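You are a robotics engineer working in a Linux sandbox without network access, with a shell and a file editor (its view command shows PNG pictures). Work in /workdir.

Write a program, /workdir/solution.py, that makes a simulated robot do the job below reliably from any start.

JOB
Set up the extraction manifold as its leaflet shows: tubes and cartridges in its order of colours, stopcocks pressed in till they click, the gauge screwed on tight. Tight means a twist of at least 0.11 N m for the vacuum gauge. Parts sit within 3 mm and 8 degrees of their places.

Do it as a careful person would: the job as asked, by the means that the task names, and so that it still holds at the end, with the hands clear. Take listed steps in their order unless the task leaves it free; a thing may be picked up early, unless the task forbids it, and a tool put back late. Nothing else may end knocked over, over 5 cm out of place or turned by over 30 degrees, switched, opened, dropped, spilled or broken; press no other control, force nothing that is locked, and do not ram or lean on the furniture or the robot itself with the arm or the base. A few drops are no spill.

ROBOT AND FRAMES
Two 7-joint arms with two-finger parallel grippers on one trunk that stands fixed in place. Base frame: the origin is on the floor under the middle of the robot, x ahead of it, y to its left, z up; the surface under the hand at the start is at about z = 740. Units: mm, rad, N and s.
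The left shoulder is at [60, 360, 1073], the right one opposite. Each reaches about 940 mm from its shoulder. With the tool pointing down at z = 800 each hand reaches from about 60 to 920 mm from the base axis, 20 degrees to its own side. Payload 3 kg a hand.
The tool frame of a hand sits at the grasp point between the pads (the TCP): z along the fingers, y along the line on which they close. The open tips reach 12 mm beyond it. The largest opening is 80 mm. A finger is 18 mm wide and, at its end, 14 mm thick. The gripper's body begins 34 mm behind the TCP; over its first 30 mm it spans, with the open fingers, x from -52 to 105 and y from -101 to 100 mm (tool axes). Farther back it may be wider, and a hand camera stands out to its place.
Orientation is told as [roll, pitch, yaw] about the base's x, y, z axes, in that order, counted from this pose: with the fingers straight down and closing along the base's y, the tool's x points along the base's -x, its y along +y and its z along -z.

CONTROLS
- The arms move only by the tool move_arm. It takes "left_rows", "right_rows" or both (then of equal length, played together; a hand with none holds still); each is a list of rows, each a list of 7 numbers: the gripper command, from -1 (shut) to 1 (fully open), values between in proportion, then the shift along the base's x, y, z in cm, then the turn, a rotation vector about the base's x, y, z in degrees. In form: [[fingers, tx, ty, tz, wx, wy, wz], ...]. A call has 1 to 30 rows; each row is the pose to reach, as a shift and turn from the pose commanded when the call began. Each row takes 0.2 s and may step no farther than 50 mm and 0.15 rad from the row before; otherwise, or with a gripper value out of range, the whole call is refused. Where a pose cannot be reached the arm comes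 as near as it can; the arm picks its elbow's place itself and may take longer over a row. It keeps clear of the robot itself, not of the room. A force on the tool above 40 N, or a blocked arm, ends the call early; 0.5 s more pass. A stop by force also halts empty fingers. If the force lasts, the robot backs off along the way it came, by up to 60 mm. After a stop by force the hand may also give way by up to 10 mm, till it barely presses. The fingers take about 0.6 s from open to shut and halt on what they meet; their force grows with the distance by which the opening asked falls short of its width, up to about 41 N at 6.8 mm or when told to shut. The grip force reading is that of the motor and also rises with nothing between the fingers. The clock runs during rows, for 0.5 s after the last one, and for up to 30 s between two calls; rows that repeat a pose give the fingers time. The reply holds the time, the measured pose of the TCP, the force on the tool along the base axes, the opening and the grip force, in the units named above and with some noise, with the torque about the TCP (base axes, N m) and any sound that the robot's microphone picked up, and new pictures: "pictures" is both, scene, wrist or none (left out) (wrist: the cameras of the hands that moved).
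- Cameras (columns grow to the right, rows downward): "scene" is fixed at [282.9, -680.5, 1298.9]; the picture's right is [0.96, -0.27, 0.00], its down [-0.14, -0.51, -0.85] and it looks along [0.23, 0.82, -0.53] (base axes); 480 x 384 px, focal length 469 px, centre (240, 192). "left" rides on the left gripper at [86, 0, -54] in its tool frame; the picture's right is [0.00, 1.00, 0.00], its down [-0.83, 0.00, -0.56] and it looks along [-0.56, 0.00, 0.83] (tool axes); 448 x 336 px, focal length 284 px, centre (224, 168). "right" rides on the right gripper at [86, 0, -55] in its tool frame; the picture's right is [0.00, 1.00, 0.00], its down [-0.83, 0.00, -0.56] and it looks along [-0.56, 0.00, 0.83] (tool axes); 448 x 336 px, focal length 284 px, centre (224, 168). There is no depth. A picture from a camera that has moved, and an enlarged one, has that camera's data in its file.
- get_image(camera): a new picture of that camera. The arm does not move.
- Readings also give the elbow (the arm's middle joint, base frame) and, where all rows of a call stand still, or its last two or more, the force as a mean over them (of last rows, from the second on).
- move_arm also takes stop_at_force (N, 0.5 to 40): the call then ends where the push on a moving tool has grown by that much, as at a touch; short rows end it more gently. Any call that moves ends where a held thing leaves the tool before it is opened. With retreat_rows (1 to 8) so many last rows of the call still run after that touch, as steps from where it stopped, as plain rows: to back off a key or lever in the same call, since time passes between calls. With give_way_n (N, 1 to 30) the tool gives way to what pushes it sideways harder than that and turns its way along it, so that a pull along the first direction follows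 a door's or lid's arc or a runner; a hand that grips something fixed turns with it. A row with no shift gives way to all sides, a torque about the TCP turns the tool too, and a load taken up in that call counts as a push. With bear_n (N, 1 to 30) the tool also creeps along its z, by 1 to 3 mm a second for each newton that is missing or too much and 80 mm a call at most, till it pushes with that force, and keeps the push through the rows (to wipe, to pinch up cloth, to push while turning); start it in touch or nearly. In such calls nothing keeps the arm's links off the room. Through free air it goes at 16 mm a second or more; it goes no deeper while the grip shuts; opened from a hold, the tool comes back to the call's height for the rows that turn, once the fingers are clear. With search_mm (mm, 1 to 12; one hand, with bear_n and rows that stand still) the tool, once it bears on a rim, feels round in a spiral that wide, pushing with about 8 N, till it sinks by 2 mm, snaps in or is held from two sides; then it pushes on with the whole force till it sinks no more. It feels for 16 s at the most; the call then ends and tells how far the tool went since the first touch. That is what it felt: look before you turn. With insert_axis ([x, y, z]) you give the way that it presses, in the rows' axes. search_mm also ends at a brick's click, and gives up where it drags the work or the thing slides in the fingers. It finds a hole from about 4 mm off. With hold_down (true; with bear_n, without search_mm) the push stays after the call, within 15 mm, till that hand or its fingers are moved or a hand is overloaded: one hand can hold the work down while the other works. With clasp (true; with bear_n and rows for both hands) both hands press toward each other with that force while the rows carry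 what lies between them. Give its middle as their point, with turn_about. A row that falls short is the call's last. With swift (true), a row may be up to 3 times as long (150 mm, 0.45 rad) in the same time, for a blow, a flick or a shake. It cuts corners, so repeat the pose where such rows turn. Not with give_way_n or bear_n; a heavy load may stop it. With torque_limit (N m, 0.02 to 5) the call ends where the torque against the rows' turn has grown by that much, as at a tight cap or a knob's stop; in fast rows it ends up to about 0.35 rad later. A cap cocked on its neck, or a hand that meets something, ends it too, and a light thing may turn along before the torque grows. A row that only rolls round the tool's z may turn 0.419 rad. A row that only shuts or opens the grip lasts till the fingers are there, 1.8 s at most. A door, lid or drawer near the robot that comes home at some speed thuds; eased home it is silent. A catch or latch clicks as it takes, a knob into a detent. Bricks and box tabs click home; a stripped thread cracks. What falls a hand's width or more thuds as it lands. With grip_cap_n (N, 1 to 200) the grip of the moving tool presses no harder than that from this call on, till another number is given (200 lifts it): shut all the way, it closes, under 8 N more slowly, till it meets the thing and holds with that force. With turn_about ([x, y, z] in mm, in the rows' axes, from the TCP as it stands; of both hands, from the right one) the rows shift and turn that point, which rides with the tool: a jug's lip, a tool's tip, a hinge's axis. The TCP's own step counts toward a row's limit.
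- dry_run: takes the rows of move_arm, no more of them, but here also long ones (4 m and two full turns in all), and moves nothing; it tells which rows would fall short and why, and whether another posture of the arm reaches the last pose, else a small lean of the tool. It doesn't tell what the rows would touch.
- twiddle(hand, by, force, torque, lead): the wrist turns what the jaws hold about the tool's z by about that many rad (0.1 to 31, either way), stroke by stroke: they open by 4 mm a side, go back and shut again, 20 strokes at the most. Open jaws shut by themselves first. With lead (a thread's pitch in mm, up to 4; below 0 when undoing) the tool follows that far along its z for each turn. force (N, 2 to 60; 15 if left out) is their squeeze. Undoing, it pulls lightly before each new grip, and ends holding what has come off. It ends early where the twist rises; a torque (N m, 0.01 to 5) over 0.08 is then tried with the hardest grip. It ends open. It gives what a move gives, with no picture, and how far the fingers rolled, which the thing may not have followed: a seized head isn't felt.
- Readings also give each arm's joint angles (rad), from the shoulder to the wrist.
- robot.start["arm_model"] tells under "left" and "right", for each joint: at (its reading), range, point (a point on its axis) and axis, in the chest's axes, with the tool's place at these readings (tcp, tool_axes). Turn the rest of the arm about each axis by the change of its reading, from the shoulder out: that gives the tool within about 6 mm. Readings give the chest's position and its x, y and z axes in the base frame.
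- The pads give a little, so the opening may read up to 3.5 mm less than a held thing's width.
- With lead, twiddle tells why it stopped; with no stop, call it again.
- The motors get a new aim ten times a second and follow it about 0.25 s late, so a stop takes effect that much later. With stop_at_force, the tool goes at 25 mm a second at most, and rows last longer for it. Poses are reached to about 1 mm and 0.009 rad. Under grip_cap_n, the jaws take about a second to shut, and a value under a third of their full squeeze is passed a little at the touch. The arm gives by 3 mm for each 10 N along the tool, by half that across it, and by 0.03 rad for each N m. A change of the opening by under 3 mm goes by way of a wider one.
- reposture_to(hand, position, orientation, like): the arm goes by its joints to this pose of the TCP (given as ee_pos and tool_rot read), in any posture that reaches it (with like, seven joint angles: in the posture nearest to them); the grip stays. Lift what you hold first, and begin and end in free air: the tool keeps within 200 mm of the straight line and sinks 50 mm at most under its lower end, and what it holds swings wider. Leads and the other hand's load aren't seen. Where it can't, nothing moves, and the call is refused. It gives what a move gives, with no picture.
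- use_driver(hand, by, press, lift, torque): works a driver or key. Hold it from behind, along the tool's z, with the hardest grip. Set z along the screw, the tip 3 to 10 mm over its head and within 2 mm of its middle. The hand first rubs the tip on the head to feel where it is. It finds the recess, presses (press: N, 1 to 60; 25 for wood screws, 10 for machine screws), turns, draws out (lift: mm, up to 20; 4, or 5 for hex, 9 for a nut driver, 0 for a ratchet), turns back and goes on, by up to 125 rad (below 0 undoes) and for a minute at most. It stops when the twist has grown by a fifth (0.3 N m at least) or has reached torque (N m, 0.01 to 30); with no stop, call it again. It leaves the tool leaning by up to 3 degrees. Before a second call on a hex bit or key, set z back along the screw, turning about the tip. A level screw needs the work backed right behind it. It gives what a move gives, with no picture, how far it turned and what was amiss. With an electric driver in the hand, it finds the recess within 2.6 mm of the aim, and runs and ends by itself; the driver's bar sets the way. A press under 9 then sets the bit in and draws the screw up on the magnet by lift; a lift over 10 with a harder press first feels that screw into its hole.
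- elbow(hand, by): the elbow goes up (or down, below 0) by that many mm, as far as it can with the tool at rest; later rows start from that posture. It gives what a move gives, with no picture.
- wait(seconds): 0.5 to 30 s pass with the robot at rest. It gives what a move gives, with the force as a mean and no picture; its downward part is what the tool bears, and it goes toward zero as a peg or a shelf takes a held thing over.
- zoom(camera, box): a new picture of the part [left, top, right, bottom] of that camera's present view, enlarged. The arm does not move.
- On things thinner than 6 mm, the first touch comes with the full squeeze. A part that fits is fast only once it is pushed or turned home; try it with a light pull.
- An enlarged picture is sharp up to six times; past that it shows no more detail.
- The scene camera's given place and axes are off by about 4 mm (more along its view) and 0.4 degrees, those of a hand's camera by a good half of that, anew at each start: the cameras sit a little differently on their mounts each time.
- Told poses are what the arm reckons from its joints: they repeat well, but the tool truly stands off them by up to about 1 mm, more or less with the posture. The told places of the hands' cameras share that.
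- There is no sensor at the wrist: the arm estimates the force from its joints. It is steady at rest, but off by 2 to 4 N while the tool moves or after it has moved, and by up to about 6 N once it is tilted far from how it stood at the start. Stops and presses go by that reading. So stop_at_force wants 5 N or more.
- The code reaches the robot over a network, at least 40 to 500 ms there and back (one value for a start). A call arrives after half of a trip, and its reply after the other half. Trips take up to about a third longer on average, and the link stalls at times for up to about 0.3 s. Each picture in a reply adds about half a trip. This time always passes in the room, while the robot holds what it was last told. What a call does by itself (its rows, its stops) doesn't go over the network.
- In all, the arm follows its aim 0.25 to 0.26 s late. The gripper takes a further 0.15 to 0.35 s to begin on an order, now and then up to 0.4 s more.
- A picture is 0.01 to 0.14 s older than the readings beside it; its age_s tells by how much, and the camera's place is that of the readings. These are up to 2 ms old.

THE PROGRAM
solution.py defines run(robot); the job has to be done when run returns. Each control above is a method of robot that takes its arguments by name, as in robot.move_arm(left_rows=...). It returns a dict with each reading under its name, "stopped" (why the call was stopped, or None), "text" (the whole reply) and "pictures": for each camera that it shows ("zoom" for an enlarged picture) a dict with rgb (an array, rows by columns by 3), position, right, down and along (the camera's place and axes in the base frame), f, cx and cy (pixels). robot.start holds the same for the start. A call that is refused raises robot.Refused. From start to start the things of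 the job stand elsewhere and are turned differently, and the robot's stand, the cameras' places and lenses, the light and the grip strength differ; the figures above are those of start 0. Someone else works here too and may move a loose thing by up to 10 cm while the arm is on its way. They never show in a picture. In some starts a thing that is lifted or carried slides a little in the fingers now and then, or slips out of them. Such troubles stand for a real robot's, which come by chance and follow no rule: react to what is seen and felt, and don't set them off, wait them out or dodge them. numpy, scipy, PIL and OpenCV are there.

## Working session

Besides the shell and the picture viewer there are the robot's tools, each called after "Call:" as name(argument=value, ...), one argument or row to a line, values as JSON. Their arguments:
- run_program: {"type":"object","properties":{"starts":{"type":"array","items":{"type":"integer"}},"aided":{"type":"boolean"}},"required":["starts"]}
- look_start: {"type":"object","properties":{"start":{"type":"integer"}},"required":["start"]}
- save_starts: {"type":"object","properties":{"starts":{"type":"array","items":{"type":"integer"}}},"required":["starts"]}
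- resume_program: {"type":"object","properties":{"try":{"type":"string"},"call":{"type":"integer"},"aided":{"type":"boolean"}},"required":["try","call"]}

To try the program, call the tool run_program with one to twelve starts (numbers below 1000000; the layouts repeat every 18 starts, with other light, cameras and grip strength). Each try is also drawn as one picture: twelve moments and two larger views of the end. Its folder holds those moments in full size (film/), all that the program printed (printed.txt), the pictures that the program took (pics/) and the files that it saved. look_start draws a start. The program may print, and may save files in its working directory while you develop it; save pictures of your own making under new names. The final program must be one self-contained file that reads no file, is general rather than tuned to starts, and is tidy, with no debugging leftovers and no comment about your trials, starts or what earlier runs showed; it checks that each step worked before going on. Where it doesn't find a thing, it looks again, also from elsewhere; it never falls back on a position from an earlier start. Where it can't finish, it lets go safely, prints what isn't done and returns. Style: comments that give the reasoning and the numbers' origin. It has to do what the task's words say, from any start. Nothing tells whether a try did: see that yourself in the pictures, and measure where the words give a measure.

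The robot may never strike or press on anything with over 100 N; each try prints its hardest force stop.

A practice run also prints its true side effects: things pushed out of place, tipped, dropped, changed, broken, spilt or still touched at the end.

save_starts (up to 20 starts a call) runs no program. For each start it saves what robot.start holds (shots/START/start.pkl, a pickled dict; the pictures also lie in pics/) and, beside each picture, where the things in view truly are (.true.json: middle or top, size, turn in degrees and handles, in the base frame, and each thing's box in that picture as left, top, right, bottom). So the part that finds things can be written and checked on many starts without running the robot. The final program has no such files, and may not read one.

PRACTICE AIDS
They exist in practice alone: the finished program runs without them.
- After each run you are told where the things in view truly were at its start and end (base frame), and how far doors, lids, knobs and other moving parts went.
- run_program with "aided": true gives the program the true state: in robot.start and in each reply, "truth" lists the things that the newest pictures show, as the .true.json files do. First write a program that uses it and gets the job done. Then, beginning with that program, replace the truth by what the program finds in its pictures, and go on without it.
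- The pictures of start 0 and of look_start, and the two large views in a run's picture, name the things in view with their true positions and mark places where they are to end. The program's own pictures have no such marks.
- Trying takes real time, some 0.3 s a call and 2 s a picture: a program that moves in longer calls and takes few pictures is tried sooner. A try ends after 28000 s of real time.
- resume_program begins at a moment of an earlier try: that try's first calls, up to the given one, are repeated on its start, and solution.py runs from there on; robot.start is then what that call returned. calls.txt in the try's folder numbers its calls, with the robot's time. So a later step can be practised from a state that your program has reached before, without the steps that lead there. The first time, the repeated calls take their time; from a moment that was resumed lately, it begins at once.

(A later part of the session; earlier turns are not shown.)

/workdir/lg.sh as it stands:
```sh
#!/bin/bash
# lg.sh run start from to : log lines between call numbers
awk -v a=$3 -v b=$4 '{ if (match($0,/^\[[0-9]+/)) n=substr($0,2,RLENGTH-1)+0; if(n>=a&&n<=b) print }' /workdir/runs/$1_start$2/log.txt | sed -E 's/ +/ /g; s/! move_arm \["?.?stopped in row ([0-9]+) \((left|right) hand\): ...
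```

```bash
cd /workdir; for s in 1 7 10 13; do echo "== $s"; grep -h "TESTDROP\|EXAMINE\|GAVEUP\|STEP drag\|left the tool" runs/028_start$s/log.txt | sed 's/\[\([0-9.]*, \)\{7,\}[0-9.]*\]//; s/\.0//g; s/, (.\(tank\|leaflet\|tray\|lid\|carrier\|tube\).[^)]*)//g; s/slipped.*//' | cut -c1-150 | awk '!/GAVEUP|False/ || (n[$3 $4 $5]++<1)'; done
```

```text
== 1
[33 82s] STEP drag [609. 128. 746.] state32 cpu 92 pics 20
[60 180s] TESTDROP yellow cartridge 7/13 from [   1. -312.  122.] tilt 88 -> [('tube', [63, -282, 50], 0), ('cartridge', [4, -336, 11], 92), ('cartrid
[70 196s]   EXAMINE yellow cartridge  True p [ 553. -224.  757.] at [ 550. -229.  756.] tilt 93 ERR [-1.3 -1.  -0.6] ttilt 92 
[78 233s]      ! move_arm ['stopped in row 4 (left hand): the held thing left the tool; the commanded pose is now the measured one']
[90 260s]   EXAMINE yellow cartridge  True p [ 577. -218.  772.] at [ 560. -226.  765.] tilt 64 ERR [-1.   0.2 -0.3] ttilt 64 propped
[117 344s]      ! move_arm ['stopped in row 1 (left hand): the held thing left the tool; the commanded pose is now the measured one']
[138 406s] STEP drag [549. 109. 746.] state138 cpu 182 pics 40
[182 507s] TESTDROP stopcock 7/9 from [  88. -482.   22.] tilt 91 -> [('stopcock', [93, -513, -0], 90)]
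[193 530s]   EXAMINE stopcock  True p [ 644. -406.  746.] at [ 637. -406.  745.] tilt 88 ERR [-1.5 -1.2 -0.9] ttilt 90 
[283 738s] TESTDROP stopcock 1/5 from [  8.  71. 203.] tilt 2 -> [('stopcock', [-8, 18, 156], 75)]
[297 765s]   EXAMINE stopcock  False p [538. 126. 887.] None 
[361 982s]   EXAMINE stopcock  True p [533. 136. 907.] at [541. 127. 902.] tilt 74 ERR [ 0.4  0.2 -0.3] ttilt 75 propped
[391 1069s] TESTDROP stopcock 13/27 from [ -52. -265.  117.] tilt 73 -> [('stopcock', [-93, -248, 6], 90)]
[402 1090s]   EXAMINE stopcock  True p [ 460. -141.  749.] at [ 453. -140.  750.] tilt 89 ERR [-1.  -0.7 -2. ] ttilt 90 
[454 1231s] TESTDROP stopcock 5/16 from [  6. -56. 197.] tilt 2 -> [('stopcock', [2, -41, 156], 38)]
[654 1856s]   EXAMINE stopcock  True p [536.  59. 896.] at [543.  58. 897.] tilt 97 ERR [-0.2 -0.1  0.2] ttilt 90 
[673 1923s]   EXAMINE stopcock  True p [531.  60. 897.] at [537.  59. 898.] tilt 97 ERR [-0.6  0.   0.6] ttilt 90 
[751 2171s]      ! move_arm ['stopped in row 12 (right hand): the held thing left the tool; the commanded pose is now the measured one']
[812 2410s] TESTDROP blue cartridge 1/17 from [ -48. -368.   56.] tilt 82 -> [('cartridge', [-72, -309, 13], 80)]
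[908 2653s] TESTDROP green cartridge 17/21 from [-20. -66. 222.] tilt 19 -> [('cartridge', [-34, -26, 152], 92)]
[919 2680s]   EXAMINE green cartridge  True p [510.  85. 896.] at [514.  83. 898.] tilt 92 ERR [-0.4 -0.2 -0.1] ttilt 92 
[957 2793s] TESTDROP red cartridge 10/23 from [-58.  77. 209.] tilt 57 -> [('cartridge', [-114, 53, 9], 88)]
[970 2820s]   EXAMINE red cartridge  True p [435. 162. 758.] at [435. 163. 755.] tilt 87 ERR [ 0.4  0.8 -0.3] ttilt 88 
[1013 2932s]   EXAMINE blue cartridge  True p [ 465. -225.  764.] at [ 458. -206.  755.] tilt 88 ERR [-2.2 -0.3  0.1] ttilt 88 
== 7
[39 95s]      ! move_arm ['stopped in row 7 (left hand): the held thing left the tool; the commanded pose is now the measured one']
[47 108s]   EXAMINE lid  True p [638. 383. 746.] at [637. 383. 767.] tilt 0 ERR [-1.1 -0.9  0.4] ttilt 0 dyaw -0.8 
[169 354s] TESTDROP stopcock 6/31 from [-185. -193.   45.] tilt 103 -> [('stopcock', [-157, -232, 5], 90)]
[181 384s]   EXAMINE stopcock  True p [446. -77. 750.] at [440. -73. 752.] tilt 91 ERR [-0.6  0.1 -0.3] ttilt 90 
[234 505s] TESTDROP stopcock 2/15 from [-185. -257.   51.] tilt 90 -> [('stopcock', [-168, -249, 5], 90)]
[245 527s]   EXAMINE stopcock  False p [437. -90. 749.] None 
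[320 737s] TESTDROP red cartridge 6/11 from [ 110. -391.   37.] tilt 98 -> [('cartridge', [93, -394, 2], 88)]
[373 854s] TESTDROP stopcock 5/13 from [  2. -74. 197.] tilt 1 -> [('lid', [-100, -28, 94], 53), ('stopcock', [-69, -46, 147], 53), ('stopcock', [-90,
[387 881s]   EXAMINE stopcock  True p [508. 112. 864.] at [508. 117. 864.] tilt 52 ERR [ 0.   0.3 -0.6] ttilt 53 propped
[412 955s] GAVEUP press_stopcock
[428 983s] TESTDROP yellow cartridge 1/25 from [-140. -132.  119.] tilt 89 -> [('cartridge', [-133, -113, 8], 88)]
[439 1005s]   EXAMINE yellow cartridge  True p [467.  30. 757.] at [464.  47. 752.] tilt 89 ERR [-0.6  0.7 -2.7] ttilt 88 
[470 1072s]   EXAMINE yellow cartridge  False p [598.  24. 835.] None 
[697 1532s] GAVEUP plug_cartridge
[712 1556s] TESTDROP green cartridge 5/28 from [ -54. -291.   80.] tilt 87 -> [('cartridge', [-80, -237, 8], 88)]
[724 1582s]   EXAMINE green cartridge  True p [504. -92. 756.] at [517. -78. 753.] tilt 88 ERR [-0.8  0.1 -1.7] ttilt 88 
[865 1885s]      ! move_arm ['heard: thud', 'stopped in row 14 (right hand): the held thing left the tool; the commanded pose is now the measured one'
[875 1904s]   EXAMINE red cartridge  True p [857. -92. 749.] at [838. -81. 748.] tilt 89 ERR [ 0.6 -0.1 -1. ] ttilt 88 
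[888 1987s] GAVEUP click_again
[904 2015s] TESTDROP gauge 1/11 from [-172.  188.   62.] tilt 1 -> [('carrier', [-31, 201, 56], 0), ('gauge', [-148, 143, 16], 0)]
== 10
[42 186s] GAVEUP free
[146 1193s] TESTDROP stopcock 5/6 from [  1.  29. 179.] tilt 0 -> [('stopcock', [-4, 28, 154], 0)]
[160 1224s]   EXAMINE stopcock  True p [638. 136. 899.] at [644. 136. 900.] tilt 1 ERR [-0.8 -0.4  0.2] ttilt 0 propped
[194 1303s] TESTDROP stopcock 6/26 from [-152. -136.   79.] tilt 59 -> [('stopcock', [-127, -100, 6], 90)]
[210 1343s]   EXAMINE stopcock  True p [523.  -0. 752.] at [523.   7. 751.] tilt 89 ERR [-0.2 -0.  -1.2] ttilt 90 
[261 1474s] TESTDROP stopcock 2/9 from [  80. -389.   46.] tilt 90 -> [('cartridge', [86, -436, 4], 88), ('stopcock', [65, -389, 0], 90)]
[272 1499s]   EXAMINE stopcock  True p [ 720. -286.  747.] at [ 718. -280.  746.] tilt 91 ERR [ 0.7 -0.4 -0.4] ttilt 90 
[326 1648s] GAVEUP press_stopcock
[330 1698s] GAVEUP plug_cartridge
[352 1799s]   EXAMINE green cartridge  True p [ 747. -352.  753.] at [ 747. -352.  748.] tilt 89 ERR [ 0.2 -0.5 -0.7] ttilt 88 
[367 1839s] TESTDROP green cartridge 2/18 from [  95. -423.   58.] tilt 84 -> [('cartridge', [8, -422, 4], 88)]
[377 1860s]   EXAMINE green cartridge  True p [ 652. -300.  762.] at [ 660. -314.  748.] tilt 88 ERR [ 0.  -0.1 -0.8] ttilt 88 
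[425 2022s] TESTDROP red cartridge 6/18 from [-130. -209.  108.] tilt 73 -> [('cartridge', [-80, -202, 9], 88)]
[436 2047s]   EXAMINE red cartridge  True p [571. -92. 759.] at [571. -94. 755.] tilt 88 ERR [-0.3  0.2 -0.4] ttilt 88 
[444 2086s]      ! move_arm ['stopped in row 4 (left hand): the held thing left the tool; the commanded pose is now the measured one']
[455 2111s]   EXAMINE red cartridge  True p [561. -68. 757.] at [559. -71. 753.] tilt 88 ERR [-1.1  0.2 -2.1] ttilt 88 
[492 2199s] TESTDROP gauge 8/8 from [   1. -146.   95.] tilt 0 -> [('gauge', [0, -251, 20], 90)]
[567 2421s] GAVEUP set_gauge
== 13
[42 140s] TESTDROP stopcock 4/13 from [ -91. -107.  105.] tilt 91 -> [('stopcock', [-95, -121, 5], 90)]
[44 143s] STEP drag [561. 156. 746.] state44 cpu 115 pics 20
[90 314s]      ! move_arm ['heard: thud', 'stopped in row 12 (left hand): the held thing left the tool; the commanded pose is now the measured one']
[92 317s] STEP drag [701. 106. 746.] state92 cpu 148 pics 26
[132 404s]   EXAMINE stopcock  True p [603. -18. 750.] at [605. -12. 752.] tilt 90 ERR [-0.6 -0.3  0.1] ttilt 90 
[148 450s] TESTDROP stopcock 16/25 from [  17. -196.  159.] tilt 49 -> [('stopcock', [14, -182, 5], 90)]
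[161 487s]   EXAMINE stopcock  True p [710. -68. 755.] at [715. -73. 751.] tilt 88 ERR [-1.3 -1.  -1. ] ttilt 90 
[177 534s] TESTDROP stopcock 11/22 from [ -24. -235.  110.] tilt 56 -> [('stopcock', [-21, -227, 33], 90)]
[187 555s]   EXAMINE stopcock  False p [663. -77. 907.] None 
[219 669s] TESTDROP stopcock 4/20 from [-167. -184.   77.] tilt 66 -> [('cartridge', [-191, -128, 10], 92), ('stopcock', [-180, -148, 5], 90)]
[321 995s] GAVEUP press_stopcock
[346 1116s] TESTDROP yellow cartridge 14/25 from [ -85. -100.  152.] tilt 48 -> [('cartridge', [-85, -99, 8], 88)]
[356 1139s]   EXAMINE yellow cartridge  True p [609.  -7. 756.] at [615.   9. 754.] tilt 88 ERR [-0.6 -0.9 -1.1] ttilt 88 
[375 1180s] GAVEUP plug_cartridge
[585 1770s] TESTDROP gauge 11/16 from [ -45. -205.   79.] tilt 4 -> [('gauge', [-39, -194, 46], 4)]
[591 1787s] GAVEUP set_gauge
```

```bash
cd /workdir && ./lg.sh 028 13 80 90 170; ./lg.sh 028 1 72 78 170; ./lg.sh 028 1 108 117 170;  ./lg.sh 028 1 742 751 170; ./lg.sh 028 7 30 39 170; ./lg.sh 028 7 856 865 170;  ./lg.sh 028 10 437 444 170; echo; ./lg.sh 028 7 340 373 170
```

```text
[83 294s] locate blue cartridge [0.53, 0.45, 0.35, 0.45, 0.48, 0.41, 0.36, 0.34, 0.4, 0.35] True p [511. 5. 753.] at [520. 10. 755.] tilt 87 ERR [-0.6 0.2 -1.1] ttilt 86
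[83 294s] grasp blue cartridge left cost 5.7 toolz [0.52 0.17 -0.84] w 29 axis [-0.81 0. -0.59] at [20.7 0. 27.3]
[88 308s] holds left p[515.5 8.5 809.1] z[0.52 0.17 -0.84] F[1.2, -0.9, -2.9] gap 14.3 gf 10.7
[90 314s] ! move_arm ['heard: thud', 'stopped in row 12 (left hand): the held thing left the tool']
[90 314s] TROUBLE the blue cartridge slipped out of the fingers
[73 220s] locate yellow cartridge [0.56, 0.35, 0.46, 0.35, 0.3, 0.32, 0.41, 0.24, 0.31, 0.2] True p [558. -222. 756.] at [551. -228. 757.] tilt 93 ERR [-0.5 0.2 -0.] ttil
[73 220s] grasp yellow cartridge left cost 4.9 toolz [0.25 0.01 -0.97] w 41 axis [-0.96 -0. 0.28] at [34.2 -0. -1.]
[78 233s] ! move_arm ['stopped in row 4 (left hand): the held thing left the tool']
[78 233s] TROUBLE the yellow cartridge slipped out of the fingers
[110 330s] measure gauge [0.99] moved [1.9 -0. 0.] [0. 0. -0.] at [462. 27. 762.] tilt 0 ERR [0.4 0.6 0.3] ttilt 0
[110 330s] grasp gauge left cost 3.1 toolz [-0.12 0.07 -0.99] w 50 axis [-0.14 -0. -0.99] at [4.6 0. 32.7]
[115 339s] holds left p[462.3 27.2 824.1] z[-0.12 0.07 -0.99] F[0.2, 1.0, -1.1] gap 9.9 gf 0.0
[117 344s] ! move_arm ['stopped in row 1 (left hand): the held thing left the tool']
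[117 344s] TROUBLE the gauge slipped out of the fingers
[742 2152s] locate stopcock [0.43, 0.15] True p [426. -291. 748.] at [419. -287. 745.] tilt 89 ERR [-1.1 1.1 -0.6] ttilt 90
[742 2152s] PICK stopcock
[744 2157s] locate stopcock [0.46, 0.23] True p [424. -291. 747.] at [420. -287. 745.] tilt 89 ERR [-0.4 0.8 -0.7] ttilt 90
[744 2157s] grasp stopcock right cost 2.6 toolz [-0. 0.65 -0.76] w 24 axis [-0.75 -0. -0.66] at [9. 0. 20.6]
[749 2168s] holds right p[424.2 -299.4 801.2] z[0. 0.65 -0.76] F[-2.0, 4.9, 1.3] gap 12.9 gf 34.5
[750 2168s] grip stopcock [0.51, 0.52] slid [-0.3 -0.2 0.4] [2. -0. 2.] at [419. -287. 790.] tilt 89 ERR [-0.8 -0.1 -0.3] ttilt 90 
[751 2171s] ! move_arm ['stopped in row 12 (right hand): the held thing left the tool']
[751 2171s] TROUBLE the stopcock slipped out of the fingers
[32 84s] measure lid [0.9] moved [-1. 2.3 -0.3] [0. -0. -0.] at [634. 388. 767.] tilt 0 ERR [-1.5 0.4 -0.2] ttilt 0 dyaw -0.5
[32 84s] grasp lid left cost 2.4 toolz [-0.14 -0. -0.99] w 24 axis [0.14 0. -0.99] at [-4.9 0. 35.2]
[37 92s] holds left p[633.7 388.7 826.] z[-0.14 0. -0.99] F[0.0, 0.1, -2.0] gap 13.9 gf 31.0
[38 92s] grip lid [0.93, 0.93] slid [0.1 0. 0.] [-0. 0. 0.] at [634. 389. 812.] tilt 0 ERR [-1. -0.3 -0.7] ttilt 0 dyaw -0.7 
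[39 95s] ! move_arm ['stopped in row 7 (left hand): the held thing left the tool']
[39 95s] TROUBLE the lid slipped out of the fingers
[858 1869s] locate red cartridge [0.72, 0.43] True p [699. -243. 749.] at [691. -234. 748.] tilt 89 ERR [0.1 0.5 -1.] ttilt 88
[858 1869s] grasp red cartridge right cost 2.8 toolz [-0.39 0.45 -0.8] w 26 axis [-0.79 -0. -0.61] at [31. 0. 36.1]
[863 1882s] holds right p[703.2 -248.2 803.1] z[-0.39 0.45 -0.8] F[1.2, 0.4, 0.0] gap 13.8 gf 31.2
[864 1882s] grip red cartridge [0.73, 0.73] slid [0.7 -0. -1.] [0. -1. -0.] at [691. -234. 793.] tilt 88 ERR [0.1 0.5 -0.6] ttilt 87 
[865 1885s] ! move_arm ['heard: thud', 'stopped in row 14 (right hand): the held thing left the tool']
[865 1885s] TROUBLE the red cartridge slipped out of the fingers
[439 2073s] locate red cartridge [0.61, 0.25] True p [577. -85. 755.] at [569. -94. 754.] tilt 90 ERR [-2.3 0.5 -0.5] ttilt 88
[439 2073s] grasp red cartridge left cost 3.9 toolz [0. 0. -1.] w 46 axis [-1. -0. 0.] at [31.7 0. 6.7]
[444 2086s] ! move_arm ['stopped in row 4 (left hand): the held thing left the tool']
[444 2086s] TROUBLE the red cartridge slipped out of the fingers

[340 792s] locate stopcock [0.41, 0.18] True p [677. -299. 747.] at [675. -292. 745.] tilt 90 ERR [-0.1 0.4 -0.7] ttilt 90
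[340 792s] grasp stopcock right cost 2.7 toolz [0.32 0.56 -0.77] w 24 axis [-0.76 -0. -0.65] at [9.8 0. 20.9]
[345 800s] holds right p[671.7 -304.6 801.7] z[0.32 0.56 -0.77] F[-0.5, 0.9, 0.7] gap 13.0 gf 31.1
[346 800s] grip stopcock [0.49, 0.49] slid [0.4 -0.1 0.3] [3. 0. 3.] at [674. -290. 791.] tilt 90 ERR [0.1 -0.4 -0.7] ttilt 90 
[350 812s] grip stopcock [0.29, 0.22] slid [-0.5 -0.1 0.4] [0. -1. 0.] at [602. 89. 922.] tilt 1 ERR [-1. 0.3 -0.4] ttilt 0 
[352 815s] ! move_arm ['heard: snap']
[352 815s] lower stopcock off [-0.5 -0. 0.] right p[606. 77.9 918.3] z[-0.55 0.51 -0.66] F[1.7, 0.9, 2.7] gap 13.0 gf 31.3
[355 819s] PICK stopcock
[360 839s] measure stopcock [0.48] moved [-1.9 0.9 0.2] [-0. -0. -4.] at [601. 90. 902.] tilt 0 ERR [-1.5 1.7 -3.2] ttilt 2
[360 839s] grasp stopcock left cost 2.0 toolz [0. -0. -1.] w 24 axis [-0. -0. -1.] at [-0. -0. 25.]
[366 848s] holds left p[597.9 85.5 964.1] z[0. -0.01 -1.] F[3.1, 1.2, -2.5] gap 13.4 gf 30.8
[367 848s] grip stopcock [0.46, 0.47] slid [0.9 0.2 -1.6] [-0. 1. 1.] at [600. 90. 949.] tilt 2 ERR [-0.6 0.6 -2.5] ttilt 2 
[373 854s] TESTDROP stopcock 5/13 from [2. -74. 197.] tilt 1 -> [('lid', [-100.0, -28.0, 94.0], 53), ('tube', [62.0, -283.0, 49.0], 0), ('tube', [62.0, -199.0, 49.0], 0),
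[373 854s] TROUBLE the stopcock slipped out of the fingers
```

```bash
cd /workdir && ./lg.sh 028 7 47 75 150 | grep -v "locate" | head -20; grep -n "stopcock" runs/028_start7/log.txt | grep "measure\|lower\|holds\|heard" | sed -n 1,40p | cut -c1-150 | awk -F'[][ ]' '$2>0' | head -0;  ./lg.sh 028 7 60 340 140 | grep "measure stopcock\|lower stopcock.* 9[01][0-9]\.\|heard\|lid\|tank" | head -30
```

```text
[47 108s] EXAMINE lid [0.95, 0.95, 0.95, 0.95, 0.95, 0.95, 0.95, 0.95] True p [638. 383. 746.] at [637. 383. 767.] tilt 0 ERR [-1.1 -0.9 0.4] ttilt 0 
[47 108s] PICK lid
[49 113s] measure lid [0.88] moved [0. 0.7 -0.5] [0. 0. -0.] at [637. 384. 767.] tilt 0 ERR [-1.1 -0.3 -0.1] ttilt 0 dyaw -1.0
[49 113s] grasp lid left cost 2.4 toolz [-0.14 -0. -0.99] w 24 axis [0.14 0. -0.99] at [-4.9 0. 35.2]
[54 122s] holds left p[636.3 384.3 826.] z[-0.14 -0. -0.99] F[2.1, -1.0, -4.0] gap 13.9 gf 30.9
[55 122s] grip lid [0.96, 0.96] slid [0.1 0. 0.1] [-0. 0. 0.] at [637. 384. 812.] tilt 0 ERR [-1.4 0.2 -0.6] ttilt 0 dyaw -0.0 
[57 124s] grip lid [0.07, 0.41] slid [4.4 0.1 1.8] [-0. 2. 0.] at [594. 155. 912.] tilt 2 ERR [-4.7 -0.4 -1.3] ttilt 1 dyaw -1.3 
[59 128s] touch 8
[59 128s] lower lid off [0.6 -0.4 7.6] left p[602. 155. 913.3] z[-0.11 -0.01 -0.99] F[1.2, 0.1, -0.8] gap 13.9 gf 31.3
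[61 128s] grip lid [0.08, 0.23] slid [0. 0. 0.] [0. 0. 0.] at [599. 155. 905.] tilt 0 ERR [-4.3 0.2 -2.1] ttilt 2 dyaw -0.9 
[63 132s] touch 9
[63 132s] lower lid off [-0.1 0. 7.8] left p[601.3 155.4 913.5] z[-0.11 -0.01 -0.99] F[0.2, 0.0, -0.9] gap 13.9 gf 30.9
[65 132s] grip lid [0.2, 0.2] slid [0. 0. 0.] [0. 0. 0.] at [599. 155. 905.] tilt 0 ERR [-4.4 0.3 -2.3] ttilt 2 dyaw -1.3 
[67 136s] touch 9
[67 136s] lower lid off [-0.2 -0.6 7.9] left p[603.3 154.7 913.6] z[-0.11 -0.01 -0.99] F[0.9, -1.4, -0.3] gap 13.9 gf 31.1
[69 137s] grip lid [0.09, 0.25] slid [0. 0. 0.] [0. 0. 0.] at [600. 155. 905.] tilt 0 ERR [-5.4 0.2 -1.7] ttilt 2 dyaw -0.4 
[71 140s] touch 9
[71 140s] lower lid off [-0.2 -0.7 6.6] left p[599.2 155.1 912.2] z[-0.11 -0.02 -0.99] F[-0.2, -1.0, 2.5] gap 13.9 gf 31.0
[73 141s] grip lid [0.25, 0.25] slid [0. 0. 0.] [0. 0. 0.] at [596. 155. 904.] tilt 0 ERR [-5.1 0.2 -1.9] ttilt 2 dyaw -1.0 
[75 144s] touch 9
[61 128s] grip lid [0.08, 0.23] slid [0. 0. 0.] [0. 0. 0.] at [599. 155. 905.] tilt 0 ERR [-4.3 0.2 -2.1] ttilt 2 dyaw -0.9 
[63 132s] lower lid off [-0.1 0. 7.8] left p[601.3 155.4 913.5] z[-0.11 -0.01 -0.99] F[0.2, 0.0, -0.9] gap 13.9 gf 30.9
[65 132s] grip lid [0.2, 0.2] slid [0. 0. 0.] [0. 0. 0.] at [599. 155. 905.] tilt 0 ERR [-4.4 0.3 -2.3] ttilt 2 dyaw -1.3 
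[67 136s] lower lid off [-0.2 -0.6 7.9] left p[603.3 154.7 913.6] z[-0.11 -0.01 -0.99] F[0.9, -1.4, -0.3] gap 13.9 gf 31.1
[69 137s] grip lid [0.09, 0.25] slid [0. 0. 0.] [0. 0. 0.] at [600. 155. 905.] tilt 0 ERR [-5.4 0.2 -1.7] ttilt 2 dyaw -0.4 
[71 140s] lower lid off [-0.2 -0.7 6.6] left p[599.2 155.1 912.2] z[-0.11 -0.02 -0.99] F[-0.2, -1.0, 2.5] gap 13.9 gf 31.0
[73 141s] grip lid [0.25, 0.25] slid [0. 0. 0.] [0. 0. 0.] at [596. 155. 904.] tilt 0 ERR [-5.1 0.2 -1.9] ttilt 2 dyaw -1.0 
[75 144s] lower lid off [0.2 0.7 6.8] left p[602.4 157.6 912.5] z[-0.1 -0. -1.] F[-0.3, -0.6, -0.6] gap 13.9 gf 30.8
[77 145s] grip lid [0.07, 0.2] slid [0. 0. 0.] [0. 0. 0.] at [599. 157. 904.] tilt 0 ERR [-4.6 0.1 -1.5] ttilt 2 dyaw -1.0 
[79 148s] lower lid off [0.2 -0.8 7.5] left p[600.6 152.9 913.1] z[-0.11 -0.01 -0.99] F[1.3, -0.1, 1.6] gap 13.9 gf 31.6
[81 149s] grip lid [0.21, 0.2] slid [0. 0. 0.] [0. 0. 0.] at [597. 153. 904.] tilt 0 ERR [-5.2 -0.2 -2.] ttilt 2 dyaw -1.0 
[83 153s] lower lid off [0.6 0.4 6.7] left p[600.8 157.3 912.4] z[-0.1 -0. -0.99] F[-1.5, 0.4, -1.5] gap 13.9 gf 30.9
[85 154s] grip lid [0.24, 0.22] slid [0. 0. 0.] [0. 0. 0.] at [597. 156. 905.] tilt 0 ERR [-4.9 -0.7 -1.7] ttilt 2 dyaw -1.0 
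[87 157s] lower lid off [0.7 -0.2 8.] left p[602.8 153.4 913.7] z[-0.1 -0.01 -1.] F[0.5, 0.0, -0.2] gap 13.9 gf 30.6
[89 158s] grip lid [0.07, 0.21] slid [0. 0. 0.] [0. 0. 0.] at [600. 153. 904.] tilt 1 ERR [-4.4 -0.5 -2.2] ttilt 2 dyaw -1.0 
[91 161s] lower lid off [0.6 -0.6 7.8] left p[605.6 154.7 913.5] z[-0.1 -0.01 -0.99] F[-1.8, 0.2, -1.2] gap 13.9 gf 30.8
[93 162s] grip lid [0.02, 0.23] slid [0. 0. 0.] [0. 0. 0.] at [602. 155. 905.] tilt 0 ERR [-4.8 0.2 -2.3] ttilt 2 dyaw -0.4 
[95 166s] lower lid off [0.6 -0.9 6.2] left p[598.3 154.8 911.9] z[-0.11 -0.02 -0.99] F[-0.2, -0.7, 1.5] gap 13.9 gf 31.3
[100 173s] measure lid [0.65] moved [1.3 -1.6 0.8] [-0. -0. 0.] at [600. 154. 895.] tilt 0 ERR [-0.4 -1.4 -2.4] ttilt 2 dyaw -0.9
[125 252s] grip stopcock [0.51, 0.51] slid [-0.6 -0.2 0.4] [4. -0. 3.] at [672. -275. 789.] tilt 89 ERR [0.3 0.4 -0.9] ttilt 90 
[130 266s] grip stopcock [0.24, 0.25] slid [0. 0. 0.] [0. 0. 0.] at [603. 89. 921.] tilt 0 ERR [1.8 0.1 -0.2] ttilt 2 
[132 269s] ! move_arm ['heard: snap']
[132 269s] lower stopcock off [-0. -0.6 0.3] right p[607.4 76.6 917.8] z[-0.59 0.54 -0.6] F[1.2, 0.3, 5.6] gap 12.4 gf 31.1
[140 291s] measure stopcock [0.54] moved [-2.2 0.5 0.1] [-0. 0. 11.] at [599. 90. 902.] tilt 0 ERR [-1.9 0.9 -3.3] ttilt 2
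[144 298s] ! move_arm ['heard: pop']
[147 301s] grip stopcock [0.62, 0.66] slid [1.2 0.2 -1.8] [-0. 0. 1.] at [599. 90. 949.] tilt 1 ERR [-0.7 0.3 -2.2] ttilt 1 
[150 308s] grip stopcock [0.56, 0.57] slid [0.3 0. -0.1] [-0. -1. -1.] at [594. 184. 922.] tilt 1 ERR [-0.6 -0.5 -1.8] ttilt 1 
[152 311s] ! move_arm ['heard: snap']
[152 311s] lower stopcock off [0.2 -0.4 2.7] left p[599.7 181. 914.9] z[-0.01 0. -1.] F[-0.1, -0.4, 6.3] gap 13.4 gf 31.2
[156 315s] measure stopcock [0.5] moved [-0.3 1.3 0.] [-0. 0. 4.] at [594. 184. 900.] tilt 0 ERR [0.2 0.5 -1.6] ttilt 2
```

```bash
cd /workdir; ls; wc -l src/*.py; cat build.sh
```

```text
build.sh
dev.py
devlog.py
dv.py
ed.py
lg.sh
meas.py
mont.py
pics
runs
shots
sim.py
solution.py
src
src_020
src_021
src_023
src_025
src_026
src_old
start0
tmp
x1.py
x10.py
x11.py
x12.py
x13.py
x2.py
x22.py
x3.py
x4.py
x5.py
x6.py
x7.py
x8.py
x9.py
xlib.py
   173 src/a_geometry.py
   281 src/b_fitting.py
   186 src/c_things.py
   216 src/d_arm.py
   363 src/e_bench.py
    70 src/f_mover.py
   317 src/g_eyes.py
   286 src/h_hands.py
   316 src/i_job.py
  2208 total
#!/bin/bash
# build.sh: clean program. build.sh dev [state.pkl|-] ['extra python']: with logging, optionally resuming from a saved state
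cd /workdir
cat src/*.py > solution.py
if [ -n "$1" ]; then
  cat devlog.py >> solution.py
  if [ -n "$2" ] && [ "$2" != "-" ]; then echo "D.state='$(base64 -w0 $2)'" >> solution.py; fi
  if [ -n "$3" ]; then if [ -f "$3" ]; then cat "$3" >> solution.py; else echo "$3" >> solution.py; fi; fi
fi
python -c "import ast;ast.parse(open('solution.py').read())" && wc -l solution.py
```

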